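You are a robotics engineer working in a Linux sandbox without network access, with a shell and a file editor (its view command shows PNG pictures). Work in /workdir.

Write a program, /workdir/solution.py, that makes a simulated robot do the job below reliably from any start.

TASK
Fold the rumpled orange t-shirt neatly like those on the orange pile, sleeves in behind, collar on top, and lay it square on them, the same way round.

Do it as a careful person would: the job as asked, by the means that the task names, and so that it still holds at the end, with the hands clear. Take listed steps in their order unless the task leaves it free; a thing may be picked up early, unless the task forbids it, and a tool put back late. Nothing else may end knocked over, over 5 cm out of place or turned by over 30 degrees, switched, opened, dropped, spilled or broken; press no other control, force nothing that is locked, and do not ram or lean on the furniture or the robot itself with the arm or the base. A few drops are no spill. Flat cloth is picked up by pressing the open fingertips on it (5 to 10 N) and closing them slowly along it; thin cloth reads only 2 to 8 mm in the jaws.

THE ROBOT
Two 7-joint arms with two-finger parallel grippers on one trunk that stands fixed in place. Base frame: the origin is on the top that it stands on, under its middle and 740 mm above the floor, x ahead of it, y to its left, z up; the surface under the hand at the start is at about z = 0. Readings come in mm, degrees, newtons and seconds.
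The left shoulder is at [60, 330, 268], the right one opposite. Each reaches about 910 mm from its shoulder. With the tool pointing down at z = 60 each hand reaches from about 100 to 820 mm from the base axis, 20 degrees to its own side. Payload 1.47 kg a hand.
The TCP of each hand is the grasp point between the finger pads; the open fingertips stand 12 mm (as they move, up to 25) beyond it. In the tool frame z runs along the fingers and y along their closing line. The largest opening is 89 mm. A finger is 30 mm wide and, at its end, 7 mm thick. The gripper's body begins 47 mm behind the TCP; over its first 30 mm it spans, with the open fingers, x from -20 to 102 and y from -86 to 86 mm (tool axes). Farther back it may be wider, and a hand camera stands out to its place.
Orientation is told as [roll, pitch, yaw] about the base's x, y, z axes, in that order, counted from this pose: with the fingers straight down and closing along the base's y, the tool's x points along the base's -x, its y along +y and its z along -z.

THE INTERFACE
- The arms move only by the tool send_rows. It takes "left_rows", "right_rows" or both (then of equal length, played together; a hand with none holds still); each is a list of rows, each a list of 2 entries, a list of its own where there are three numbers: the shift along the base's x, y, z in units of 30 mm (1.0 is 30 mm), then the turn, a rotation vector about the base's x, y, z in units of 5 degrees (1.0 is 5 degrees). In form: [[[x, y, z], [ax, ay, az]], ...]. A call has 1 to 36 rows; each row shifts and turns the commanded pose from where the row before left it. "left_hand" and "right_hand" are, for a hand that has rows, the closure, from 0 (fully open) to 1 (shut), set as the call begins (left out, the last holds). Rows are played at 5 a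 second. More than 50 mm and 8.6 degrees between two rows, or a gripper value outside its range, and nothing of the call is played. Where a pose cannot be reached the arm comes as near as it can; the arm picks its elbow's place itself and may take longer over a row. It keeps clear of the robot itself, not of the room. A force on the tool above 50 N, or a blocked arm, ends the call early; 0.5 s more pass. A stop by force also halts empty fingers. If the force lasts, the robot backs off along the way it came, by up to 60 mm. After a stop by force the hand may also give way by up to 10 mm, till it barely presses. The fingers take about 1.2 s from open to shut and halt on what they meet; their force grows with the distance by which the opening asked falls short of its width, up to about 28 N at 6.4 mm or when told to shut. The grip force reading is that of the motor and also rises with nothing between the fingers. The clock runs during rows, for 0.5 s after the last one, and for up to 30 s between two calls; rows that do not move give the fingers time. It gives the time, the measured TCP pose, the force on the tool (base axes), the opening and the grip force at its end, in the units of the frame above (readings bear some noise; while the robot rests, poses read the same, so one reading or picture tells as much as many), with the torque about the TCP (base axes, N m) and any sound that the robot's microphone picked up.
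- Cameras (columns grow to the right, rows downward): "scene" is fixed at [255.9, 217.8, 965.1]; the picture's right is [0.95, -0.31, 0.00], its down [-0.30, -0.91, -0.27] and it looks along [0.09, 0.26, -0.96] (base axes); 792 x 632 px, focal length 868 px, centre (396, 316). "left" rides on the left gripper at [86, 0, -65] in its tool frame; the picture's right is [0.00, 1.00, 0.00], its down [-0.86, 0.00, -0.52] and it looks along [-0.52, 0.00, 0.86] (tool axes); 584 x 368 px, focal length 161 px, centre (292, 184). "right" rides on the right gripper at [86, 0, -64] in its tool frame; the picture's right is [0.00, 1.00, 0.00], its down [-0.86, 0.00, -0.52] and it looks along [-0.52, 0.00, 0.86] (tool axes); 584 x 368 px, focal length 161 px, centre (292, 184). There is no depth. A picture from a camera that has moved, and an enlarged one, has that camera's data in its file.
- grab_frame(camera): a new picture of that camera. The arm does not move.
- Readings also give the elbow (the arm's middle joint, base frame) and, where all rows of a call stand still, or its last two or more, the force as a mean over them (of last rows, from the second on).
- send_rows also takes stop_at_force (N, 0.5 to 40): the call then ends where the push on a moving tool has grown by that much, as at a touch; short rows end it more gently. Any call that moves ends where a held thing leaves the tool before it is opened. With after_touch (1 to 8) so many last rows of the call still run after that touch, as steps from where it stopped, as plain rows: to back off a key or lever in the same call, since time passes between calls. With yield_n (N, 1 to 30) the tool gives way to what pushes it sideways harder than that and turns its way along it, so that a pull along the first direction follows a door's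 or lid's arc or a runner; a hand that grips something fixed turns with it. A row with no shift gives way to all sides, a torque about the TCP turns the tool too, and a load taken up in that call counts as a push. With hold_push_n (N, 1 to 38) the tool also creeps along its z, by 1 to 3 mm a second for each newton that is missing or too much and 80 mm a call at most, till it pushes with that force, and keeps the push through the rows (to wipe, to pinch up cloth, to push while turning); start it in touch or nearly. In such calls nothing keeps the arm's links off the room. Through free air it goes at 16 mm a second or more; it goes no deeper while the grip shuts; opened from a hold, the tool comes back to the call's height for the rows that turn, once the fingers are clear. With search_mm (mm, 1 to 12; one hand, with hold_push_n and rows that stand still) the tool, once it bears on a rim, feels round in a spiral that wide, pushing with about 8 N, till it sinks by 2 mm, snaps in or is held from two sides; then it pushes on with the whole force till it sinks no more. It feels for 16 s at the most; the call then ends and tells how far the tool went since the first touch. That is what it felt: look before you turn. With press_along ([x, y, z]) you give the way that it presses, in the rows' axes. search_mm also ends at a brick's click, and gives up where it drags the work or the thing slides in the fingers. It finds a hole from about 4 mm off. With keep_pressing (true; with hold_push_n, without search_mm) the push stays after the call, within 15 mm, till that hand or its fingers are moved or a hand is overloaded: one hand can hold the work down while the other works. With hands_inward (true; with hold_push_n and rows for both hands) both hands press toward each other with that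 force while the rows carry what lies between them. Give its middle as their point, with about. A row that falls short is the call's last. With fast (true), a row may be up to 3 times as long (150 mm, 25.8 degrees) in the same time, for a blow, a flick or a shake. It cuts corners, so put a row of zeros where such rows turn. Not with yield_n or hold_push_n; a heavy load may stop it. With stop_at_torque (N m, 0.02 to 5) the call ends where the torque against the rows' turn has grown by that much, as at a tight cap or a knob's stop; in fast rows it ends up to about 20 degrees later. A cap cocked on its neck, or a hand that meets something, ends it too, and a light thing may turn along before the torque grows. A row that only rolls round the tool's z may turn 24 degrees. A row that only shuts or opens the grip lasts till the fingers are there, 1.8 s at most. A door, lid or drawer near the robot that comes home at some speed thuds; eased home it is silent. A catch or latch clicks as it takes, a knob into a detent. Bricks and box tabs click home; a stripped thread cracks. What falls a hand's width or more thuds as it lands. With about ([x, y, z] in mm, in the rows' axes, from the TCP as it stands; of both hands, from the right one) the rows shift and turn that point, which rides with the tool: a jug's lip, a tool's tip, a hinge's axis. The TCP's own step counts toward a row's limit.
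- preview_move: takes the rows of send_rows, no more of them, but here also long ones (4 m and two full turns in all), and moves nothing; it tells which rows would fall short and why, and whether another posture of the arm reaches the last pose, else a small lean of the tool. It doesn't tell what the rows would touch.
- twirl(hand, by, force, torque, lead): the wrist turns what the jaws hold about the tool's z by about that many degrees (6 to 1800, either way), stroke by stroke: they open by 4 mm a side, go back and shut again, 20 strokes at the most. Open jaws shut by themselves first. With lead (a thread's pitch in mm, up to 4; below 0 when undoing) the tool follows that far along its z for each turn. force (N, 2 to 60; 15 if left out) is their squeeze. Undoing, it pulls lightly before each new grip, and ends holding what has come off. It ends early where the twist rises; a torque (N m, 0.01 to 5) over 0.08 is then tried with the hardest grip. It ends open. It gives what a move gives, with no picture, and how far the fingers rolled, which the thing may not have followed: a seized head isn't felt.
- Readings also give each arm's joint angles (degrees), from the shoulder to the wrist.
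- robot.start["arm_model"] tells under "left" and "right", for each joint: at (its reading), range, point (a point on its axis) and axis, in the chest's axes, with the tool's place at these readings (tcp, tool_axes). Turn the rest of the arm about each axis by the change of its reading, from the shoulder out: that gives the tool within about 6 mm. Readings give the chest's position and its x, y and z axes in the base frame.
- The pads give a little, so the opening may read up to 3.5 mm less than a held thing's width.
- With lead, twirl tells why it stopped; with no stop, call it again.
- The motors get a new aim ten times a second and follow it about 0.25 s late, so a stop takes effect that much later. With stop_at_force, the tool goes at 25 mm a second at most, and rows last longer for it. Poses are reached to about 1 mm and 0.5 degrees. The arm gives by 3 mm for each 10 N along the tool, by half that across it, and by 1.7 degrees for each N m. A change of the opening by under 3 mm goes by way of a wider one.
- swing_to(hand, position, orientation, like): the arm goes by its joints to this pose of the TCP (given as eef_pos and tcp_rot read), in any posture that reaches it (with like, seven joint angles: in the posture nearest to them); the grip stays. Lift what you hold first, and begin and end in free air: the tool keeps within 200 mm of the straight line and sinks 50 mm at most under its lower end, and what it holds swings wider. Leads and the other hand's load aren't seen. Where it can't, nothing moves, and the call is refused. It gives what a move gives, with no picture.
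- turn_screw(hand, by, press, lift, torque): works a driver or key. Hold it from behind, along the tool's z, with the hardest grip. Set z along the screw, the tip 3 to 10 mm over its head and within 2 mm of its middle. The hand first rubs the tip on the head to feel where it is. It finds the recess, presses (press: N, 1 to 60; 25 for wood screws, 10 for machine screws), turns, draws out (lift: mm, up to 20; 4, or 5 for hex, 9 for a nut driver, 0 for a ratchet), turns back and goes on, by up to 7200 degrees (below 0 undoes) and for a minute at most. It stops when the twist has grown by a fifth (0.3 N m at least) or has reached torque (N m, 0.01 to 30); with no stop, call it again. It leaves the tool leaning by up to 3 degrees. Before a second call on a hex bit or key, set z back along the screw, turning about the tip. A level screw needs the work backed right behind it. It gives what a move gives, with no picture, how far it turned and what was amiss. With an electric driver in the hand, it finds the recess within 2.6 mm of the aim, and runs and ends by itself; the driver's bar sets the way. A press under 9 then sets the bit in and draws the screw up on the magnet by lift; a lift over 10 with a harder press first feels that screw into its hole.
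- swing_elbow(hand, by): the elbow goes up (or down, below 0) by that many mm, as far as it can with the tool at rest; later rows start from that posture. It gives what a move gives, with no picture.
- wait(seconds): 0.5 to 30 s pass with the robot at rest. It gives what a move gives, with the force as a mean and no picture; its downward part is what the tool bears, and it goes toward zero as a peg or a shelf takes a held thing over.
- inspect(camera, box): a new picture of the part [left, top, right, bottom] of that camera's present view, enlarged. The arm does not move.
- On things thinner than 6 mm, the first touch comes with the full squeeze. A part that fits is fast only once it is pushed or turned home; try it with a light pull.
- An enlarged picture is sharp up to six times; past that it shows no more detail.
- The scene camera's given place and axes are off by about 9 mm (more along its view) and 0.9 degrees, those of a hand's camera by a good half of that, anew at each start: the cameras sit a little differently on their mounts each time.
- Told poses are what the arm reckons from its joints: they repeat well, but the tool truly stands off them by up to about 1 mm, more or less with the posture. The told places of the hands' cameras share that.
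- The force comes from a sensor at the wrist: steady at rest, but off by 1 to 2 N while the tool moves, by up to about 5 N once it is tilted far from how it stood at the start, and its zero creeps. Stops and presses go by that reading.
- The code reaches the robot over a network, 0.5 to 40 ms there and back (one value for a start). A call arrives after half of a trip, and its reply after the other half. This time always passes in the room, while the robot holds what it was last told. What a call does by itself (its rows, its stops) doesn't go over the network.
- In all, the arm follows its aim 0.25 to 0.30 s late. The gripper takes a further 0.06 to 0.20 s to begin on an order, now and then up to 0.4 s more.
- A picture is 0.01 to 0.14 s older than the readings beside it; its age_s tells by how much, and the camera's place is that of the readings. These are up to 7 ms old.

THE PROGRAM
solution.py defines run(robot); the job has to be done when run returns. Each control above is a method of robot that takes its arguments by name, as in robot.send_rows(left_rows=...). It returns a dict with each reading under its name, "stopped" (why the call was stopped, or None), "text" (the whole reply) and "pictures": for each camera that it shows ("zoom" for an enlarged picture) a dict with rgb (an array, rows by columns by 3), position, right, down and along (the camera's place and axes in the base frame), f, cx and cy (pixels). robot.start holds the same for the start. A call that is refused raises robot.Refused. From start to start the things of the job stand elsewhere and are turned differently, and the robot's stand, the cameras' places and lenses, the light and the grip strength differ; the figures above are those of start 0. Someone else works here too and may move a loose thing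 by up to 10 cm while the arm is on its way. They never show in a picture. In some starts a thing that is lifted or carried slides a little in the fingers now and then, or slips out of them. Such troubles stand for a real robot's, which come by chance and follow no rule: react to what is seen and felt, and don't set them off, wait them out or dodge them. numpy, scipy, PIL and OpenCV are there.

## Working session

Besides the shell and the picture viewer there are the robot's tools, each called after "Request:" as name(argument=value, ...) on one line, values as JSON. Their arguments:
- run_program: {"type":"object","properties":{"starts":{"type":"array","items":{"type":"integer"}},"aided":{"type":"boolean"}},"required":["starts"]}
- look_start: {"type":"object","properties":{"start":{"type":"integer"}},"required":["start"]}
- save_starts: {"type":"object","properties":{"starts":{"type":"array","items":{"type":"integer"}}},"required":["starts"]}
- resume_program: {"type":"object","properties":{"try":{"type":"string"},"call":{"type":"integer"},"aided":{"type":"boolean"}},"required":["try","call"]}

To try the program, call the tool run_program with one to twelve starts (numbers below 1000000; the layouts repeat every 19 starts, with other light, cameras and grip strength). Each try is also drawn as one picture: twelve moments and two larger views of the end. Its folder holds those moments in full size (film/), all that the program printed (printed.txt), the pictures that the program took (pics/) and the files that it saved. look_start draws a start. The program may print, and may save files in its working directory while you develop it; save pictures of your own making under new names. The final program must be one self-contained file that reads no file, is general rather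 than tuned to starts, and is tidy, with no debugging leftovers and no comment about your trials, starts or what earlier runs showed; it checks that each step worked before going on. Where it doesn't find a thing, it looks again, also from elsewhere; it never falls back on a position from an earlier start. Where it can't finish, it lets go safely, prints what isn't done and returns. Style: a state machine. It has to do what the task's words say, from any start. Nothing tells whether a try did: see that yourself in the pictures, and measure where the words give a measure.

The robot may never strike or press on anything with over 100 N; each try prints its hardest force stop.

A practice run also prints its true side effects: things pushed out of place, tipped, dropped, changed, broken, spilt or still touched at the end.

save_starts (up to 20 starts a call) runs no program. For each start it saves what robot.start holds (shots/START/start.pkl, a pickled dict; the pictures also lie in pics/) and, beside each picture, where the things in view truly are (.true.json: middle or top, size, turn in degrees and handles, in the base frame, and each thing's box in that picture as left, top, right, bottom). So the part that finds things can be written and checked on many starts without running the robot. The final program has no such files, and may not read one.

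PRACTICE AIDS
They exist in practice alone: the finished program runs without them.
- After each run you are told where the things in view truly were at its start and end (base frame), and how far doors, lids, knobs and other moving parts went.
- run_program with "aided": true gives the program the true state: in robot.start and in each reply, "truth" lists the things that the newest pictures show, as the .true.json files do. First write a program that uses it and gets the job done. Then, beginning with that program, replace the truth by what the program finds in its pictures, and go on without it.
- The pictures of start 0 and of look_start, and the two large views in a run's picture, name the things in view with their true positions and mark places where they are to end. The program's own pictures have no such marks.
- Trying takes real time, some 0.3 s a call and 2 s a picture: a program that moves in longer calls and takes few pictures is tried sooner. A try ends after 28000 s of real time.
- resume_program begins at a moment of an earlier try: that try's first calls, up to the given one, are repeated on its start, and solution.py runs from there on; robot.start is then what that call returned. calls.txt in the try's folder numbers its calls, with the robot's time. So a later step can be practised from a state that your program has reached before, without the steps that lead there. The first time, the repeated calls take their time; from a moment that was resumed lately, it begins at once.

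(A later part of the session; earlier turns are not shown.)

```bash
cd /workdir; ls; wc -l src/*.py solution.py; tail -30 solution.py; ls dev
```

```text
__pycache__
core.py
dev
pics
runs
shots
solution.py
src
start0
   376 src/a_vision.py
   226 src/b_arms.py
   597 src/c_job.py
  1303 solution.py
  2502 total
            spy.start = {**robot.start, 'arm_model': model, 'pictures': {h: first[h][0] for h in HANDS}}
        job = spy.job = Job(spy)
        if RESUME:
            job.__dict__.update(d); job.pile = Pile(*d['pile']); job.arms.mount, job.arms.first = mount, first
            job.turns = job.placings = 0
            job.__dict__.update(RESUME[2] if len(RESUME) > 2 else {})
            job.survey = getattr(job, RESUME[1])
        job.run()
    except Exception:
        print(traceback.format_exc()); raise
AGAIN = 0
SIDE_VIEW = 0
_check = Job.check
def check(self):
    nxt = _check(self)
    if SIDE_VIEW:
        a, pile = self.arms, self.pile
        self.arms.robot.state = 'side'
        try:
            a.move(pace=48, left=[Aim(at(pile.centre + (60, 340), 250), 0, 25), Aim(at(pile.centre + (60, 340), 80), 0, 25, -25)])
            a.picture('left', [at(c, z) for c in footprint(pile, 30, 20) for z in (0, 120)])
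            a.move(pace=48, left=[Aim(at(pile.centre + (60, 340), 250), 0, 25)])
        except Setback as e: print('side view', e)
        self.withdraw()
    if nxt is None:
        print('   PASSED')
        if self.arms.readings['clock'] < AGAIN: return self.take_from_pile
    return nxt
Job.check = check
AGAIN = 380; SIDE_VIEW = 1; STOP_AT = lambda name, job: job.arms.readings['clock'] > 520 and name in ('turn_over','shake_out','take_from_pile')
chk.py
crop.py
dbg1.py
dv.py
e1.py
e10.py
e11.py
e12.py
e13.py
e14.py
e15.py
e16.py
e17.py
e2.py
e3.py
e4.py
e5.py
e6.py
e7.py
e8.py
e9.py
elbow_test.py
f1err.py
f2.py
fin.py
fit_test.py
fp.py
gap.py
geo.py
kin.py
land.py
lib.py
m2.py
m3.py
m4.py
mk.sh
mock.py
ov.py
ov2.py
ov3.py
pile_test.py
raw.py
sh.py
show.py
sum.py
t3mock.py
tp.py
vis.py
wrap.py
```

```bash
cd /workdir; cat src/c_job.py | head -520
```

```text
# ------------------------------------------------------------------- the job

OVERVIEW = Aim(vec(437, 499, 564), 15, 22)      # the left hand looks down on the folding place
ASIDE = {'left': Aim(vec(380, 690, 420), 45), 'right': Aim(vec(380, -330, 300), 0)}
FOLDING_PLACE = [(x, y, 0) for x in (110, 640) for y in (170, 790)]
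LANE = 405.                  # x along which the shirt is drawn out
NEAREST = 192.               # least x for the right fingertips before the left arm's foot
HANGING_ROLL = 22.           # the fingers point toward the robot while the shirt hangs there
RIGHT_REACH = 825.
BOARD_MARGINS = (45., 34.)   # the pile's board stands out so far at its ends and its sides
FINGER_ROOM = 24.            # a pinch keeps so far from the board and other laundry
FOLDED_WIDTH = 208.
FOLD_LINE = vec((122, 43), (117, LENGTH - 18))      # where the shirt is pinched to fold a side
CREASE = FOLD_LINE - ((22, 5), (17, 0))             # and where that side then bends
SLEEVE_LANDING = vec(116, 110)                      # where the near cuff is put, in the axes of the strip
MOST_TURNS, MOST_PLACINGS, MOST_STEPS = 4, 7, 220

Grip = namedtuple('Grip', 'top bottom top_mark bottom_mark')
Grip.__doc__ = 'Places on the table for the right and the left hand, and the points of the pattern that they take.'


def around(centre, z, radius):
    return [at(corner, z) for corner in rectangle(centre, 0, 2 * radius, 2 * radius)]


def grasp(hand, point, heading, z=0.):
    """An aim at the point, as near to the heading (or its reverse) as the arm's reach allows."""
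    straight = azimuth(hand, point)
    freedom = np.interp(span(hand, point), (700, 760, 820), (90, 40, 22))
    heading = np.clip(wrap(heading, straight + 10, 180), straight - freedom, straight + freedom)
    crowded = np.interp(span('left', point), (250, 320), (1, 0)) if hand == 'right' else 0
    if crowded:              # lean away from the left arm
        heading = np.clip(heading, straight - 20 + 35 * crowded, straight + 30)
    return Aim(at(point, z), heading, 30 * crowded)


def below_top_edge(across):
    return vec(across, 18 + np.interp(across, *np.transpose([NECK, SHOULDER_SEAM, SLEEVE_TIP])))


def hanging_place(end, axis):
    """Where the right hand starts from to lay the shirt down square to the axis and finish at the end."""
    forward = unit(axis - 90)
    return end - forward * (end[0] - NEAREST) / forward[0]


def straight_edge(points, along):
    """A robust line through the points: where it is at each place along the given bearing, and its bearing."""
    s, t = (points @ turning(along)).T
    slope, offset = least_squares(lambda p: p[0] * (s - s.mean()) + p[1] - t, (0, np.median(t)),
                                  loss='soft_l1', f_scale=1.5).x
    return turning(along) @ vec(s.mean(), offset), along + math.degrees(math.atan(slope))


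class Strip:
    """A shirt that lies face down with its far side folded over, in axes along that fold."""

    def __init__(self, shirt, guess):
        local = (shirt.outline - shirt.centre) @ turning(guess)
        first, last = local[:, 0].min(), local[:, 0].max()
        far = (local[:, 1] < -30) & (local[:, 0] > first + 60) & (local[:, 0] < last - 35)
        if far.sum() < 100:
            raise Setback('there is no long fold to be seen')
        self.origin, self.angle = straight_edge(shirt.outline[far], guess)
        self.outline = self.local(shirt.outline)
        self.waviness = float(np.percentile(abs(self.outline[far, 1]), 90))
        top = self.outline[(self.outline[:, 1] > 20) & (self.outline[:, 1] < 190), 0].min()
        collar = OUTLINE[(abs(OUTLINE[:, 0]) < 85) & (OUTLINE[:, 1] < 40)]
        middle = self.table(vec(top, FOLDED_WIDTH / 2))
        move, self.collar_miss = shirt.snap(middle + collar[:, ::-1] @ turning(self.angle).T, middle)
        self.origin = self.table(vec(self.local(move(middle))[0], 0))
        self.outline = self.local(shirt.outline)
        self.collar = float(self.local(move(middle))[1])
        hem = self.outline[(self.outline[:, 0] > 300) & (self.outline[:, 1] > 30) & (self.outline[:, 1] < 170)]
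        self.length = float(np.median(hem[:, 0])) if len(hem) else 0.

    def local(self, points):
        """Distances from the collar toward the hem, and from the far fold toward the robot."""
        return (points - self.origin) @ turning(self.angle)

    def table(self, points):
        return self.origin + points @ turning(self.angle).T

    def sides(self, first, last):
        """Far and near edge between these distances from the collar."""
        across = self.outline[(self.outline[:, 0] > first) & (self.outline[:, 0] < last), 1]
        far, near = across[across < 100], across[across >= 100]
        if not len(far) or not len(near):
            raise Setback('the shirt is shorter than it should be')
        return float(np.median(far)), float(np.median(near))

    def top_at(self, across):
        return float(self.outline[abs(self.outline[:, 1] - across) < 3, 0].min(initial=100))


class Job:
    """The state machine: each state does one step and gives the state that follows."""

    def __init__(self, robot):
        self.arms = Arms(robot)
        self.catalogue = fold_catalogue()
        self.pile = self.shirt = self.clearance = self.grip = self.axis = self.trailing = None
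        self.table_edge, self.clutter = None, np.zeros(MAP_SHAPE, bool)
        self.turns = self.placings = 0
        self.on_pile = False

    def run(self):
        state = self.survey
        for _ in range(MOST_STEPS):
            try:
                state = state()
            except (Setback, self.arms.robot.Refused) as trouble:
                print(f'{state.__name__}: {trouble}')
                state = self.recover
            except Hopeless as trouble:
                return self.give_up(trouble)
            if state is None:
                return print('The shirt lies folded on the pile.')
        return self.give_up('too many steps went wrong')

    def give_up(self, reason):
        try:
            self.put_down()
            self.withdraw()
        except (Setback, self.arms.robot.Refused):
            self.arms.open(HANDS, FULL_OPENING)
        print(f'Not done: the shirt does not lie neatly folded on the pile ({reason}).')

    # ---- looking

    def over_pile(self, hand, turn, height, ahead=0.):
        """An aim, turned from the arm's direction, that puts the hand's camera above the pile or ahead of it."""
        heading = azimuth(hand, self.pile.centre) + turn
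        axes = tool_axes(heading, 14, 0)
        camera = at(self.pile.centre + ahead * unit(heading), self.pile.top + height)
        return Aim(camera - axes @ vec(86, 0, -65) + tip_offset(axes), heading, 14)

    def pile_view(self, hand, z, radius=190):
        return View(self.arms.picture(hand, around(self.pile.centre, z, radius)), z)

    def withdraw(self):
        """Both hands go up to where they look from, clear of everything."""
        ways = {'left': [OVERVIEW], 'right': [ASIDE['right']]}
        if self.pile:
            ways['right'] = [self.over_pile('right', 70, 380, 20)]
        if any(self.arms.tip(hand)[2] < 60 for hand in HANDS):
            self.arms.move(**{hand: self.arms.shifted(hand, 70 * UP) for hand in HANDS})
        self.arms.move(pace=48, rest=1, openings=dict.fromkeys(HANDS, FULL_OPENING), **ways)

    def sight_print(self, hand):
        """The camera and the middle of the pile's print, if all of it is in view."""
        view = self.pile_view(hand, self.pile.top)
        pile, score = match_print(self.pile, view, 110, 15)
        whole = sample(morph(view.cloth & view.seen, cv2.MORPH_ERODE, 15), print_of(pile)).all()
        return [(view.camera, print_middle(view, pile))] if score > .75 and whole else []

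    def circle_pile(self, hand):
        """Sightings of the print from opposite sides, near and far, straight and aslant."""
        sightings = []
        for turn, height, ahead in ((90, 280, 0), (90, 400, 140), (-90, 400, -30), (-90, 280, 90)):
            self.arms.move(pace=48, rest=1, **{hand: [self.over_pile(hand, turn, height, ahead)]})
            sightings += self.sight_print(hand)
        return sightings

    def survey(self):
        """Find the pile, set both hand cameras true on its print, and map what is in the way."""
        arms = self.arms
        arms.move(pace=48, left=[OVERVIEW], openings={'left': FULL_OPENING})
        for place in ((430, 30, 330), (400, -120, 430), (330, 100, 430)):
            arms.move(right=[Aim(vec(*place), azimuth('right', place) + 120, 10)],
                      openings={'right': FULL_OPENING})
            self.pile = find_pile(View(arms.picture('right'), 40))
            if self.pile:
                break
        else:
            raise Hopeless('no pile of folded shirts is to be seen')
        sightings = {'right': self.circle_pile('right')}
        arms.move(pace=48, right=[ASIDE['right']])
        sightings['left'] = self.sight_print('left')
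        arms.move(pace=48, left=[Aim(vec(520, 280, 400), 20)])
        sightings['left'] += self.circle_pile('left')
        if min(map(len, sightings.values())) < 3:
            raise Setback('the print on the pile was not seen from all sides')
        heights = []
        for hand in HANDS:
            arms.mount[hand], height = calibrate(sightings[hand])
            heights.append(height)
        arms.move(pace=48, left=[Aim(vec(520, 280, 400), -40), OVERVIEW])
        self.withdraw()
        pile = find_pile(self.pile_view('right', float(np.mean(heights)), 280))
        if not pile:
            raise Setback('the pile could not be measured')
        self.pile = pile
        view = View(arms.picture('left'), 0)
        table = view.table[int(300 - MAP_ORIGIN[1]):int(700 - MAP_ORIGIN[1])]
        self.table_edge = float(np.flatnonzero(table.mean(0) > .2).max(initial=0) + MAP_ORIGIN[0])
        self.map_clutter(view)
        return self.assess

    def map_clutter(self, view):
        """Note how far each place is from the board and other things; what the shirt hides stays as it was."""
        self.clutter = view.clutter() | self.clutter & ~view.table
        self.clutter[:, int(self.table_edge - 15 - MAP_ORIGIN[0]):] = False
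        self.clearance = -depth_in(self.clutter | draw([footprint(self.pile, *BOARD_MARGINS)]))

    def follow_pile(self, hand):
        """Note where the pile is now; tells whether its print was seen."""
        pile, score = match_print(self.pile, self.pile_view(hand, self.pile.top, 240), 120, 30)
        if score > .8 and (dist(pile.centre, self.pile.centre) > 6 or abs(pile.angle - self.pile.angle) > 3):
            self.pile = pile
        return score > .8

    def find_shirt(self, camera):
        view = View(camera, 3)
        shadow = pile_shadow(self.pile, view, 14)
        found = outlines(morph(view.cloth & ~shadow, cv2.MORPH_OPEN, 7), 2500)
        if not found:
            return None, view
        hidden = shadow | ~view.seen
        hidden[:, int(self.table_edge + 6 - MAP_ORIGIN[0]):] = True
        return Shirt(view, found[0], hidden), view

    def look(self):
        """Clear the view and find the shirt: at the folding place, else anywhere on the table."""
        self.withdraw()
        self.follow_pile('right')
        for hand, part in (('left', FOLDING_PLACE), ('left', None), ('right', None)):
            shirt, view = self.find_shirt(self.arms.picture(hand, part))
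            if shirt and (part is None or sample(morph(view.seen, cv2.MORPH_ERODE, 7), shirt.outline).mean() > .93):
                if hand == 'left':
                    self.map_clutter(view)
                self.shirt = shirt
                return shirt
        return None

    # ---- spreading the shirt

    def roomy(self, spot, direction, most):
        """The spot, or the first place a little way on, where the fingers have cloth under them and room."""
        spots = spot + np.arange(0, most + 1, 4.)[:, None] * unit(direction)
        free = (sample(self.clearance, spots) >= FINGER_ROOM) & (sample(self.shirt.depth, spots) > 4)
        return spots[free][0] if free.any() else None

    def cleared(self, grip):
        """The grip, its ends moved toward each other until the fingers have room there."""
        heading = bearing(grip.bottom - grip.top)
        top, bottom = self.roomy(grip.top, heading, 24), self.roomy(grip.bottom, heading + 180, 68)
        if top is None or bottom is None:
            return None
        return Grip(top, bottom, grip.top_mark + (0, dist(top, grip.top)), grip.bottom_mark - (0, dist(bottom, grip.bottom)))

    def hem_corner(self, side):
        """A place just inside that side's hem corner and the bearing out of the corner, if it lies free."""
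        shirt, pose = self.shirt, self.shirt.pose
        corner = HEM_CORNER * (side, 1)
        if pose.covered(corner):
            return None
        outward = bearing(pose.place(corner) - pose.place(corner - vec(side * 60, 80)))
        point = shirt.within(shirt.corner(pose.place(corner), unit(outward)) - 22 * unit(outward), 11)
        return (point, outward) if point[0] < self.table_edge - 6 and span('left', point) > 150 else None

    def side_grip(self, side, across):
        """A point of the top edge that far from the middle, and that side's hem corner, if both lie free."""
        shirt, corner = self.shirt, self.hem_corner(side)
        mark = below_top_edge(across) * (side, 1)
        if corner is None or shirt.pose.covered(mark):
            return None
        to_table, miss = shirt.local(below_top_edge(across - 60) * (side, 1), 130)
        top = shirt.within(to_table(mark), 14)
        if miss > 6 or span('right', top) > RIGHT_REACH or span('left', top) < 150:
            return None
        if top[0] > self.table_edge - 6 or not 35 < bearing(corner[0] - top) < 150:
            return None
        return self.cleared(Grip(top, corner[0], below_top_edge(across), HEM_CORNER - (13, 18)))

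    def fold_line(self, side):
        """The two ends of the line on which that side of a flat shirt is folded."""
        shirt, mirror = self.shirt, vec(side, 1)
        near_collar, collar_miss = shirt.local(vec(side * 30, 10), 125)
        near_hem, hem_miss = shirt.local(HEM_CORNER * mirror, 130)
        if collar_miss > 3.5 or hem_miss > 3.5 or abs(wrap(shirt.pose.angle)) > 30:
            return None
        shoulder, hem = near_collar(FOLD_LINE[0] * mirror), near_hem(FOLD_LINE[1] * mirror)
        return self.cleared(Grip(shoulder, hem, *CREASE)) if dist(shoulder, hem) > dist(*FOLD_LINE) - 28 else None

    def loose_end(self, shirt):
        """A grasp on the tip that hung lowest when the shirt was last laid down, else on its most outlying one."""
        points = shirt.outline[shirt.outline[:, 0] < self.table_edge - 5]
        offsets = points - shirt.centre
        scores = np.hypot(*offsets.T) if self.trailing is None else offsets @ self.trailing
        scores -= 3 * np.maximum(0, FINGER_ROOM - sample(self.clearance, points))
        scores -= 3 * np.maximum(0, 170 - np.hypot(*(points - SHOULDER['left'][:2]).T))
        tip = points[np.argmax(scores)]
        outward = bearing(tip - points_of(shirt.mask & draw([rectangle(tip, 0, 140, 140)])).mean(0))
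        return shirt.within(tip - 20 * unit(outward), 12), outward

    def assess(self):
        """Look at the shirt and choose the step that brings it nearest to lying flat, face up."""
        shirt = self.look()
        if shirt is None:
            return self.take_from_pile
        if shirt.area > 75000:
            shirt.recognise(self.catalogue)
        self.grip = None
        if shirt.fit > .86:
            sides = sorted((1, -1), key=lambda side: shirt.pose.place(vec(side * 150, 150))[0])
            self.turns += 1
            if len(shirt.ink) > 1000 and shirt.fit > .92 and shirt.area > 132000 and self.turns <= MOST_TURNS + 2:
                self.grip = self.fold_line(sides[0])
                if self.grip:
                    return self.fold_far_side
            if self.turns <= MOST_TURNS:
                grips = (self.side_grip(side, across) for across in (142, 175, 210, 245) for side in sides)
                self.grip = next(filter(None, grips), None)
                if self.grip:
                    return self.turn_over
            corners = [corner for corner in map(self.hem_corner, sides)
                       if corner and sample(self.clearance, corner[0]) >= FINGER_ROOM]
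            if corners:
                self.grip = grasp('left', *max(corners, key=lambda corner: dist(corner[0], shirt.centre)))
        self.grip = self.grip or grasp('left', *self.loose_end(shirt))
        return self.shake_out

    def take_from_pile(self):
        """The shirt is on the pile, or lost."""
        if self.follow_pile('right') and not self.placings:
            raise Hopeless('the shirt is nowhere to be seen')
        pile = self.pile
        corner = pile.centre + turning(pile.angle) @ vec(-80, 70)
        self.grip = grasp('left', corner, pile.angle, pile.top + 15)
        self.on_pile = True
        self.arms.move(right=[ASIDE['right']])
        return self.shake_out

    def draw_out(self):
        """Hang the shirt from the left hand and lay it out long, its lowest tip toward the right hand."""
        arms = self.arms
        start = max(240., footprint(self.pile)[:, 1].max() + 50)
        tip = arms.tip('left')
        way = [vec(tip[0], tip[1], max(tip[2], 130)), vec(LANE, max(start, (tip[1] + start) / 2), max(tip[2], 450)),
               vec(LANE, start, 610)]
        arms.move(rest=2, left=[Aim(point, azimuth('left', point)) for point in way])
        way = [vec(LANE, start, 590), vec(LANE + 35, start + 470, 158)]
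        arms.move(pace=36, left=[Aim(point, azimuth('left', point)) for point in way])
        self.trailing = vec(0, -1)

    def shake_out(self):
        """Lift the shirt by one end; if it comes out long, the right hand takes the other."""
        arms = self.arms
        by_shoulder, self.on_pile, self.turns = self.on_pile, False, 0
        if dist(self.grip.tip[:2], arms.tip('right')[:2]) < 300:
            arms.move(right=[ASIDE['right']])
        arms.pinch(left=self.grip)
        self.draw_out()
        arms.move(right=[Aim(vec(400, 120, 300), 55, 25)], openings={'right': FULL_OPENING})
        shirt, _ = self.find_shirt(arms.picture('right', [(x, y, 0) for x in (250, 630) for y in (200, 650)]))
        if shirt is None:
            raise Setback('the hanging end was not seen')
        point, outward = self.loose_end(shirt)
        if span('right', point) < RIGHT_REACH and not by_shoulder:
            self.grip = grasp('right', point, outward)
            return self.spread
        arms.move(left=arms.shifted('left', vec(0, 10, 50 - arms.tip('left')[2])), right=[ASIDE['right']])
        arms.release(vec(0, 1), ['left'], 40)
        arms.move(left=[Aim(at(point, 200), azimuth('left', point))])
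        self.grip = grasp('left', point, outward)
        return self.shake_out

    def hang(self, middle, axis, apart, most):
        """Raise the shirt between the hands and draw it taut; gives the width to hold it at."""
        arms = self.arms
        ways = {}
        for hand, side in (('left', 1), ('right', -1)):
            aim, goal = arms.aim(hand), middle + at(side * apart / 2 * unit(axis), 0)
            ways[hand] = [Aim(at(aim.tip + .25 * (goal - aim.tip), max(aim.tip[2], 140)), (aim.heading + 80) / 2),
                          Aim(goal, 80, 0, HANGING_ROLL)]
        arms.move(pace=38, **ways)
        return arms.stretch(most - apart, 11)

    def lay(self, end, axis, width, hanging):
        """Lower the hanging shirt away from the robot, so that its lowest tip trails and the rest does not slide."""
        along, forward = unit(axis), unit(axis - 90)
        travel = (end[0] - NEAREST) / forward[0]
        steps = [(travel, hanging, HANGING_ROLL), (min(travel, 366), 355, HANGING_ROLL), (40, 45, 0), (0, 12, 0)]
        right = [Aim(at(end - back * forward, z), 75, 0, roll) for back, z, roll in steps]
        self.arms.move(pace=34, right=right,
                       left=[Aim(aim.tip + at(width * along, 0), axis - 10, 0, aim.roll) for aim in right])
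        self.arms.release(forward)
        self.trailing = -forward

    def spread(self):
        """Stretch the shirt between its two ends and lay it down."""
        arms = self.arms
        arms.pinch(right=self.grip)
        apart = dist(arms.tip('left'), arms.tip('right')) - 10
        axis, far = 95, self.table_edge - 22
        end = vec(far, max(130, max(y - .6 * (far - x) + 50 for x, y in footprint(self.pile))))
        width = self.hang(at(hanging_place(end, axis) + 250 * unit(axis), 430), axis, apart, 620)
        self.lay(end, axis, width, 390)
        return self.assess

    def free_place(self, grip, next_marks):
        """Where the right hand is to lay the shirt down, and its axis, so that the marks can be pinched next."""
        to_line = turning(bearing(grip.bottom_mark - grip.top_mark) - 90)
        outline, marks = ((points - grip.top_mark) @ to_line * (.92, 1) - (0, 6)
                          for points in (OUTLINE[OUTLINE[:, 0] < grip.top_mark[0]], next_marks))
        options = []
        weights = np.where(next_marks[:, 1] > LENGTH / 2, .15, 1)
        for axis in range(84, 101, 2):
            for y in range(230, 312, 4):
                end = vec(self.table_edge - 14 + min(0, axis - 88) * 7.5, y)
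                lying, pinched = (sample(self.clearance, end + points @ turning(axis - 90).T)
                                  for points in (outline, marks))
                cost = (weights @ np.maximum(0, FINGER_ROOM + 14 - pinched) ** 2 + .05 * max(0, 10 - lying.min()) ** 2
                        + (axis - 92) ** 2 + y / 10)
                options.append((cost, axis, end))
        return min(options, key=lambda option: option[0])[1:]

    def turn_by(self, grip, next_marks):
        """Take shoulder and hem, let the shirt hang from them, and lay it down away from the robot."""
        arms = self.arms
        heading, length = bearing(grip.bottom - grip.top), dist(grip.top_mark, grip.bottom_mark)
        apart = min(dist(grip.top, grip.bottom), length) - 15
        arms.pinch(right=grasp('right', grip.top, heading), left=grasp('left', grip.bottom, heading))
        self.axis, end = self.free_place(grip, next_marks)
        hanging = min(415, grip.top_mark[0] + 285)
        middle = hanging_place(end, self.axis) + length / 2 * unit(self.axis)
        width = self.hang(at(middle, hanging + 40), self.axis, apart, length + 70)
        self.lay(end, self.axis, width, hanging)

    def turn_over(self):
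        self.turn_by(self.grip, FOLD_LINE * (-1, 1))
        return self.assess

    # ---- folding it

    def fold_far_side(self):
        """Turned over along its fold line, the shirt lands face down with that side on its back."""
        self.turn_by(self.grip, vec((90, 36), (-90, 36), (-250, 118), (-HALF_WIDTH, LENGTH - 21)))
        return self.fold_near_side

    def look_at_strip(self):
        shirt = self.look()
        if shirt is None or len(shirt.ink) > 400:
            raise Setback('the shirt does not lie face down')
        strip = Strip(shirt, self.axis)
        self.axis = strip.angle
        if strip.waviness > 9 or strip.collar_miss > 4.5 or not 460 < strip.length < 515:
            raise Setback('the shirt does not lie straight')
        return shirt, strip

    def hang_again(self, strip, reason):
        """Undo a poor second fold: the strip is to hang from its far fold once more."""
        self.turns += 1
        self.grip = self.cleared(Grip(*strip.table(vec((strip.top_at(12) + 17, 12), (strip.length - 20, 12))), *CREASE))
        if self.grip is None or self.turns > MOST_TURNS + 2:
            raise Setback(reason)
        print(f'Folding again: {reason}.')
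        return self.fold_far_side

    def fold_near_side(self):
        """Carry the near sleeve and hem corner over onto the back."""
        arms = self.arms
        shirt, strip = self.look_at_strip()
        if abs(strip.collar - FOLDED_WIDTH / 2) > 17:
            raise Setback('the collar would not be in the middle')
        along, forward = unit(strip.angle), unit(strip.angle - 90)
        cuff = shirt.corner(strip.table(vec(SLEEVE_TIP[1], strip.collar + SLEEVE_TIP[0])), unit(strip.angle + 105))
        corner = shirt.corner(strip.table(vec(strip.length, strip.collar + HALF_WIDTH)), unit(strip.angle + 45))
        if dist(strip.local(cuff), (SLEEVE_TIP[1] + 10, strip.collar + SLEEVE_TIP[0] - 10)) > 42:
            return self.hang_again(strip, 'the near sleeve is not spread')
        hem = self.roomy(shirt.within(corner + 5 * forward - 21 * along, 6), strip.angle - 176, 68)
        if hem is None or abs(strip.local(corner)[1] - FOLDED_WIDTH / 2 - HALF_WIDTH) > 27:
            raise Setback('the hem does not lie spread and free')
        sleeve = shirt.within(cuff + 13 * forward + 3 * along, 7)
        step = strip.table(SLEEVE_LANDING) - sleeve
        way = np.linalg.norm(step)
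        right = [(.04, 35), (.47, .56 * way), (.67, .45 * way), (.86, .29 * way), (1, 28)]
        way = 1.4 * (strip.local(hem)[1] - FOLDED_WIDTH) + 30
        left = [(4, 25, 0), (way - 25, way - 10, 10), (way - 12, way - 25, 30), (way - 10, 48, 44), (way - 3, 26, 44)]
        arms.pinch(36, right=grasp('right', sleeve, strip.angle - 5), left=grasp('left', hem, strip.angle))
        arms.move(pace=22, right=[Aim(at(sleeve + share * step, z), strip.angle - 12) for share, z in right],
                  left=[Aim(at(hem + s * forward, z), strip.angle, 0, roll) for s, z, roll in left])
        arms.open(HANDS, 21)
        arms.move(pace=30, left=arms.shifted('left', at(22 * forward, 10), at(42 * forward, 80)),
                  right=arms.shifted('right', at(24 * forward, 0), at(24 * forward - 15 * along, 70)))
        return self.lay_on_pile

    def abreast(self, apart, *stations):
        """Aims for both hands, side by side at the stations (middle, heading); the left wrist turns only so far."""
        ways = {'left': [], 'right': []}
        for middle, heading in stations:
            half = at(apart / 2 * unit(heading), 0)
            ways['left'].append(Aim(middle + half, min(heading, azimuth('left', middle + half) + 160)))
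            ways['right'].append(Aim(middle - half, heading, 14))
        return ways

    def lay_on_pile(self):
        """Lift the strip by its shoulders, lay its lower half on the pile and the upper half back over it."""
        arms = self.arms
        shirt, strip = self.look_at_strip()
        widths = [near - far for far, near in (strip.sides(first, first + 70) for first in range(50, 420, 70))]
        if max(abs(width - FOLDED_WIDTH) for width in widths) > 22 or abs(strip.collar - widths[0] / 2) > 18:
            return self.hang_again(strip, 'the strip is too wide, too narrow or lopsided')
        far, near = strip.sides(35, 75)
        if max(strip.top_at(far + 14), strip.top_at(near - 14)) > 30:
            return self.hang_again(strip, 'a shoulder is not folded square')
        heading = strip.angle - 90
        bite, inset, opening = (20, 16, 54) if VARIANT[0] else (14, 13, 46)
        spots = {hand: strip.table(vec(strip.top_at(across) + bite, across))
                 for hand, across in (('left', far + inset), ('right', near - inset))}
        arms.move(left=[Aim(at(spots['left'], 300), heading)], right=[Aim(at(spots['right'] - (20, 60), 200), heading, 14)])
        arms.pinch(opening, left=Aim(at(spots['left'], 4), heading), right=Aim(at(spots['right'], 4), heading, 14))
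        apart = dist(*spots.values())
        middle = (spots['left'] + spots['right']) / 2
        arms.move(pace=32, **self.abreast(apart, (at(middle + 15 * unit(strip.angle), 100), heading),
                                          (vec(475, 245, 330), 25), (vec(430, 170, self.pile.top + 470), 55)))
        for _ in range(2):
```

Request:
run_program(starts=[0,1,2,4,5,6,9,12,13,16,17,18], aided=true)

```text
start 0: the program ran to its end; ended at 545 s after 221 calls; force stops 0; side effects: none; picture: runs/028_start0/film.png
truly, at the start (base frame, mm): orange t-shirt middle [392.0, 481.0, 35.0], its own corners (two of the hem, then the upper outer ends) [[397.0, 562.0, 2.0], [415.0, 486.0, 1.0], [294.0, 464.0, 1.0], [465.0, 542.0, 3.0]], the middle of its top edge [339.0, 390.0, 2.0], 17% lying open; folded orange t-shirt middle [322.0, 55.0, 40.0], turned 77.0 degrees; folded orange t-shirt middle [312.0, 58.0, 19.0], turned 74.0 degrees; shirt board middle [316.0, 54.0, 5.0], turned 76.0 degrees; red terry cloth middle [223.0, 747.0, 20.0], its own corners [[233.0, 721.0, 3.0], [119.0, 722.0, 3.0], [110.0, 750.0, 3.0], [306.0, 680.0, 3.0]], 26% lying open
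truly, at the end (base frame, mm): orange t-shirt middle [414.0, 403.0, 6.0], its own corners (two of the hem, then the upper outer ends) [[320.0, 538.0, 4.0], [604.0, 529.0, 1.0], [549.0, 248.0, 13.0], [259.0, 354.0, 1.0]], the middle of its top edge [382.0, 203.0, 2.0], 76% lying open; folded orange t-shirt middle [322.0, 55.0, 40.0], turned 77.0 degrees; folded orange t-shirt middle [312.0, 58.0, 19.0], turned 74.0 degrees; shirt board middle [316.0, 54.0, 5.0], turned 76.0 degrees

start 1: the program ran to its end; ended at 609 s after 267 calls; force stops 0; side effects: none; picture: runs/028_start1/film.png
truly, at the start (base frame, mm): orange t-shirt middle [392.0, 481.0, 35.0], its own corners (two of the hem, then the upper outer ends) [[397.0, 562.0, 2.0], [415.0, 486.0, 1.0], [294.0, 464.0, 1.0], [465.0, 542.0, 3.0]], the middle of its top edge [339.0, 390.0, 2.0], 17% lying open; folded orange t-shirt middle [346.0, -26.0, 40.0], turned 114.0 degrees; folded orange t-shirt middle [338.0, -35.0, 19.0], turned 111.0 degrees; shirt board middle [342.0, -30.0, 5.0], turned 113.0 degrees
truly, at the end (base frame, mm): orange t-shirt middle [353.0, -18.0, 64.0], its own corners (two of the hem, then the upper outer ends) [[269.0, -44.0, 63.0], [240.0, -7.0, 57.0], [322.0, -15.0, 63.0], [349.0, -74.0, 68.0]], the middle of its top edge [249.0, -67.0, 60.0], 28% lying open; folded orange t-shirt middle [338.0, -35.0, 19.0], turned 111.0 degrees; shirt board middle [342.0, -30.0, 5.0], turned 113.0 degrees

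start 2: the program ran to its end; ended at 532 s after 225 calls; force stops 0; side effects: none; picture: runs/028_start2/film.png
truly, at the start (base frame, mm): orange t-shirt middle [392.0, 481.0, 35.0], its own corners (two of the hem, then the upper outer ends) [[397.0, 562.0, 2.0], [415.0, 486.0, 1.0], [294.0, 464.0, 1.0], [465.0, 542.0, 3.0]], the middle of its top edge [339.0, 390.0, 2.0], 17% lying open; folded orange t-shirt middle [315.0, 50.0, 40.0], turned 113.0 degrees; folded orange t-shirt middle [307.0, 40.0, 19.0], turned 110.0 degrees; shirt board middle [311.0, 45.0, 5.0], turned 112.0 degrees
truly, at the end (base frame, mm): orange t-shirt middle [461.0, 400.0, 7.0], its own corners (two of the hem, then the upper outer ends) [[312.0, 278.0, 2.0], [580.0, 112.0, 9.0], [290.0, 325.0, 7.0], [426.0, 636.0, 3.0]], the middle of its top edge [416.0, 570.0, 8.0], 57% lying open; folded orange t-shirt middle [315.0, 50.0, 40.0], turned 113.0 degrees; folded orange t-shirt middle [307.0, 40.0, 19.0], turned 110.0 degrees; shirt board middle [311.0, 45.0, 5.0], turned 112.0 degrees

start 4: the program ran to its end; ended at 554 s after 234 calls; force stops 0; side effects: none; picture: runs/028_start4/film.png
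truly, at the start (base frame, mm): orange t-shirt middle [392.0, 481.0, 35.0], its own corners (two of the hem, then the upper outer ends) [[397.0, 562.0, 2.0], [415.0, 486.0, 1.0], [294.0, 464.0, 1.0], [465.0, 542.0, 3.0]], the middle of its top edge [339.0, 390.0, 2.0], 17% lying open; folded orange t-shirt middle [317.0, 61.0, 40.0], turned 115.0 degrees; folded orange t-shirt middle [310.0, 52.0, 19.0], turned 113.0 degrees; shirt board middle [314.0, 56.0, 5.0], turned 114.0 degrees; red terry cloth middle [223.0, 747.0, 20.0], its own corners [[233.0, 721.0, 3.0], [119.0, 722.0, 3.0], [110.0, 750.0, 3.0], [306.0, 680.0, 3.0]], 26% lying open
truly, at the end (base frame, mm): orange t-shirt middle [460.0, 372.0, 8.0], its own corners (two of the hem, then the upper outer ends) [[545.0, 655.0, 11.0], [519.0, 336.0, 2.0], [568.0, 100.0, 15.0], [236.0, 487.0, 5.0]], the middle of its top edge [341.0, 224.0, 12.0], 61% lying open; folded orange t-shirt middle [317.0, 61.0, 40.0], turned 115.0 degrees; folded orange t-shirt middle [310.0, 52.0, 19.0], turned 113.0 degrees; shirt board middle [314.0, 56.0, 5.0], turned 114.0 degrees

start 5: the program ran to its end; ended at 559 s after 229 calls; force stops 0; side effects: none; picture: runs/028_start5/film.png
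truly, at the start (base frame, mm): orange t-shirt middle [392.0, 481.0, 35.0], its own corners (two of the hem, then the upper outer ends) [[397.0, 562.0, 2.0], [415.0, 486.0, 1.0], [294.0, 464.0, 1.0], [465.0, 542.0, 3.0]], the middle of its top edge [339.0, 390.0, 2.0], 17% lying open; folded orange t-shirt middle [358.0, 83.0, 40.0], turned 101.0 degrees; folded orange t-shirt middle [347.0, 71.0, 19.0], turned 98.0 degrees; shirt board middle [353.0, 80.0, 5.0], turned 99.0 degrees
truly, at the end (base frame, mm): orange t-shirt middle [453.0, 415.0, 5.0], its own corners (two of the hem, then the upper outer ends) [[233.0, 233.0, 2.0], [208.0, 568.0, 9.0], [538.0, 640.0, 37.0], [579.0, 158.0, 16.0]], the middle of its top edge [473.0, 420.0, 7.0], 74% lying open; folded orange t-shirt middle [358.0, 82.0, 40.0], turned 100.0 degrees; folded orange t-shirt middle [347.0, 70.0, 19.0], turned 98.0 degrees; shirt board middle [353.0, 80.0, 5.0], turned 99.0 degrees

start 6: the program ran to its end; ended at 426 s after 194 calls; force stops 0; side effects: none; picture: runs/028_start6/film.png
truly, at the start (base frame, mm): orange t-shirt middle [392.0, 481.0, 35.0], its own corners (two of the hem, then the upper outer ends) [[397.0, 562.0, 2.0], [415.0, 486.0, 1.0], [294.0, 464.0, 1.0], [465.0, 542.0, 3.0]], the middle of its top edge [339.0, 390.0, 2.0], 17% lying open; folded orange t-shirt middle [310.0, -67.0, 40.0], turned 63.0 degrees; folded orange t-shirt middle [300.0, -72.0, 19.0], turned 60.0 degrees; shirt board middle [304.0, -67.0, 5.0], turned 62.0 degrees
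truly, at the end (base frame, mm): orange t-shirt middle [313.0, -77.0, 62.0], its own corners (two of the hem, then the upper outer ends) [[196.0, -74.0, 60.0], [237.0, 14.0, 58.0], [284.0, -56.0, 62.0], [255.0, -155.0, 61.0]], the middle of its top edge [207.0, -27.0, 57.0], 29% lying open; folded orange t-shirt middle [310.0, -67.0, 40.0], turned 63.0 degrees; folded orange t-shirt middle [300.0, -72.0, 19.0], turned 60.0 degrees; shirt board middle [304.0, -67.0, 5.0], turned 62.0 degrees

start 9: the program ran to its end; ended at 538 s after 216 calls; force stops 0; side effects: none; picture: runs/028_start9/film.png
truly, at the start (base frame, mm): orange t-shirt middle [392.0, 481.0, 35.0], its own corners (two of the hem, then the upper outer ends) [[397.0, 562.0, 2.0], [415.0, 486.0, 1.0], [294.0, 464.0, 1.0], [465.0, 542.0, 3.0]], the middle of its top edge [339.0, 390.0, 2.0], 17% lying open; folded orange t-shirt middle [360.0, 47.0, 40.0], turned 65.0 degrees; folded orange t-shirt middle [350.0, 42.0, 19.0], turned 62.0 degrees; shirt board middle [354.0, 47.0, 5.0], turned 64.0 degrees; red terry cloth middle [223.0, 747.0, 20.0], its own corners [[233.0, 721.0, 3.0], [119.0, 722.0, 3.0], [110.0, 750.0, 3.0], [305.0, 680.0, 3.0]], 26% lying open
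truly, at the end (base frame, mm): orange t-shirt middle [497.0, 346.0, -1.0], its own corners (two of the hem, then the upper outer ends) [[495.0, 511.0, 2.0], [540.0, 474.0, 18.0], [230.0, 323.0, 6.0], [614.0, 176.0, -115.0]], the middle of its top edge [450.0, 147.0, 9.0], 67% lying open; folded orange t-shirt middle [360.0, 47.0, 40.0], turned 65.0 degrees; folded orange t-shirt middle [350.0, 42.0, 19.0], turned 62.0 degrees; shirt board middle [354.0, 47.0, 5.0], turned 64.0 degrees

start 12: the program ran to its end; ended at 527 s after 226 calls; force stops 0; side effects: none; picture: runs/028_start12/film.png
truly, at the start (base frame, mm): orange t-shirt middle [392.0, 481.0, 35.0], its own corners (two of the hem, then the upper outer ends) [[397.0, 562.0, 2.0], [415.0, 486.0, 1.0], [294.0, 464.0, 1.0], [465.0, 542.0, 3.0]], the middle of its top edge [339.0, 390.0, 2.0], 17% lying open; folded orange t-shirt middle [341.0, 109.0, 40.0], turned 82.0 degrees; folded orange t-shirt middle [331.0, 114.0, 19.0], turned 79.0 degrees; shirt board middle [335.0, 108.0, 5.0], turned 80.0 degrees; red terry cloth middle [223.0, 747.0, 20.0], its own corners [[233.0, 721.0, 3.0], [119.0, 722.0, 3.0], [110.0, 750.0, 3.0], [305.0, 680.0, 3.0]], 26% lying open
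truly, at the end (base frame, mm): orange t-shirt middle [458.0, 468.0, 5.0], its own corners (two of the hem, then the upper outer ends) [[296.0, 684.0, 15.0], [592.0, 674.0, 15.0], [487.0, 368.0, 10.0], [241.0, 352.0, 1.0]], the middle of its top edge [469.0, 255.0, 2.0], 79% lying open; folded orange t-shirt middle [341.0, 109.0, 40.0], turned 82.0 degrees; folded orange t-shirt middle [331.0, 114.0, 19.0], turned 79.0 degrees; shirt board middle [335.0, 108.0, 5.0], turned 80.0 degrees

start 13: the program ran to its end; ended at 548 s after 240 calls; force stops 0; side effects: none; picture: runs/028_start13/film.png
truly, at the start (base frame, mm): orange t-shirt middle [392.0, 481.0, 35.0], its own corners (two of the hem, then the upper outer ends) [[397.0, 562.0, 2.0], [415.0, 486.0, 1.0], [294.0, 464.0, 1.0], [465.0, 542.0, 3.0]], the middle of its top edge [339.0, 390.0, 2.0], 17% lying open; folded orange t-shirt middle [333.0, 48.0, 40.0], turned 103.0 degrees; folded orange t-shirt middle [322.0, 36.0, 19.0], turned 101.0 degrees; shirt board middle [328.0, 45.0, 5.0], turned 102.0 degrees; red terry cloth middle [223.0, 747.0, 20.0], its own corners [[233.0, 721.0, 3.0], [119.0, 722.0, 3.0], [110.0, 750.0, 3.0], [305.0, 680.0, 3.0]], 26% lying open
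truly, at the end (base frame, mm): orange t-shirt middle [336.0, 51.0, 64.0], its own corners (two of the hem, then the upper outer ends) [[245.0, 4.0, 60.0], [230.0, 87.0, 57.0], [312.0, 23.0, 71.0], [343.0, 22.0, 66.0]], the middle of its top edge [230.0, 5.0, 56.0], 27% lying open; folded orange t-shirt middle [333.0, 48.0, 40.0], turned 103.0 degrees; folded orange t-shirt middle [322.0, 36.0, 19.0], turned 101.0 degrees; shirt board middle [328.0, 45.0, 5.0], turned 102.0 degrees

start 16: the program ran to its end; ended at 541 s after 223 calls; force stops 0; side effects: none; picture: runs/028_start16/film.png
truly, at the start (base frame, mm): orange t-shirt middle [392.0, 481.0, 35.0], its own corners (two of the hem, then the upper outer ends) [[397.0, 562.0, 2.0], [415.0, 486.0, 1.0], [294.0, 464.0, 1.0], [465.0, 542.0, 3.0]], the middle of its top edge [339.0, 390.0, 2.0], 17% lying open; folded orange t-shirt middle [314.0, 72.0, 40.0], turned 115.0 degrees; folded orange t-shirt middle [306.0, 63.0, 19.0], turned 112.0 degrees; shirt board middle [310.0, 67.0, 5.0], turned 114.0 degrees
truly, at the end (base frame, mm): orange t-shirt middle [478.0, 320.0, 8.0], its own corners (two of the hem, then the upper outer ends) [[263.0, 444.0, 12.0], [545.0, 615.0, 6.0], [373.0, 324.0, 7.0], [436.0, 124.0, 52.0]], the middle of its top edge [568.0, 130.0, 2.0], 58% lying open; folded orange t-shirt middle [314.0, 72.0, 40.0], turned 115.0 degrees; folded orange t-shirt middle [306.0, 63.0, 19.0], turned 112.0 degrees; shirt board middle [310.0, 67.0, 5.0], turned 114.0 degrees

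start 17: the program ran to its end; ended at 559 s after 239 calls; force stops 0; side effects: none; picture: runs/028_start17/film.png
truly, at the start (base frame, mm): orange t-shirt middle [392.0, 481.0, 35.0], its own corners (two of the hem, then the upper outer ends) [[397.0, 562.0, 2.0], [415.0, 486.0, 1.0], [294.0, 464.0, 1.0], [465.0, 542.0, 3.0]], the middle of its top edge [339.0, 390.0, 2.0], 17% lying open; folded orange t-shirt middle [356.0, 93.0, 40.0], turned 93.0 degrees; folded orange t-shirt middle [347.0, 87.0, 19.0], turned 90.0 degrees; shirt board middle [351.0, 90.0, 5.0], turned 91.0 degrees; red terry cloth middle [223.0, 747.0, 20.0], its own corners [[233.0, 721.0, 3.0], [119.0, 722.0, 3.0], [110.0, 750.0, 3.0], [306.0, 680.0, 3.0]], 26% lying open
truly, at the end (base frame, mm): orange t-shirt middle [457.0, 464.0, 8.0], its own corners (two of the hem, then the upper outer ends) [[382.0, 701.0, 25.0], [485.0, 722.0, 7.0], [446.0, 334.0, 6.0], [498.0, 339.0, 23.0]], the middle of its top edge [485.0, 252.0, 2.0], 53% lying open; folded orange t-shirt middle [356.0, 93.0, 40.0], turned 93.0 degrees; folded orange t-shirt middle [347.0, 87.0, 19.0], turned 90.0 degrees; shirt board middle [351.0, 90.0, 5.0], turned 91.0 degrees

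start 18: the program ran to its end; ended at 721 s after 315 calls; force stops 0; side effects: none; picture: runs/028_start18/film.png
truly, at the start (base frame, mm): orange t-shirt middle [392.0, 481.0, 35.0], its own corners (two of the hem, then the upper outer ends) [[397.0, 562.0, 2.0], [415.0, 486.0, 1.0], [294.0, 464.0, 1.0], [465.0, 542.0, 3.0]], the middle of its top edge [339.0, 390.0, 2.0], 17% lying open; folded orange t-shirt middle [342.0, -25.0, 40.0], turned 103.0 degrees; folded orange t-shirt middle [331.0, -38.0, 19.0], turned 101.0 degrees; shirt board middle [337.0, -29.0, 5.0], turned 102.0 degrees; red terry cloth middle [223.0, 747.0, 20.0], its own corners [[233.0, 721.0, 3.0], [119.0, 722.0, 3.0], [110.0, 750.0, 3.0], [306.0, 680.0, 3.0]], 26% lying open
truly, at the end (base frame, mm): orange t-shirt middle [454.0, 414.0, 4.0], its own corners (two of the hem, then the upper outer ends) [[307.0, 666.0, 4.0], [549.0, 671.0, 8.0], [483.0, 292.0, 10.0], [222.0, 291.0, 1.0]], the middle of its top edge [485.0, 202.0, 2.0], 80% lying open; folded orange t-shirt middle [342.0, -25.0, 40.0], turned 103.0 degrees; folded orange t-shirt middle [331.0, -38.0, 19.0], turned 101.0 degrees; shirt board middle [337.0, -29.0, 5.0], turned 102.0 degrees
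```

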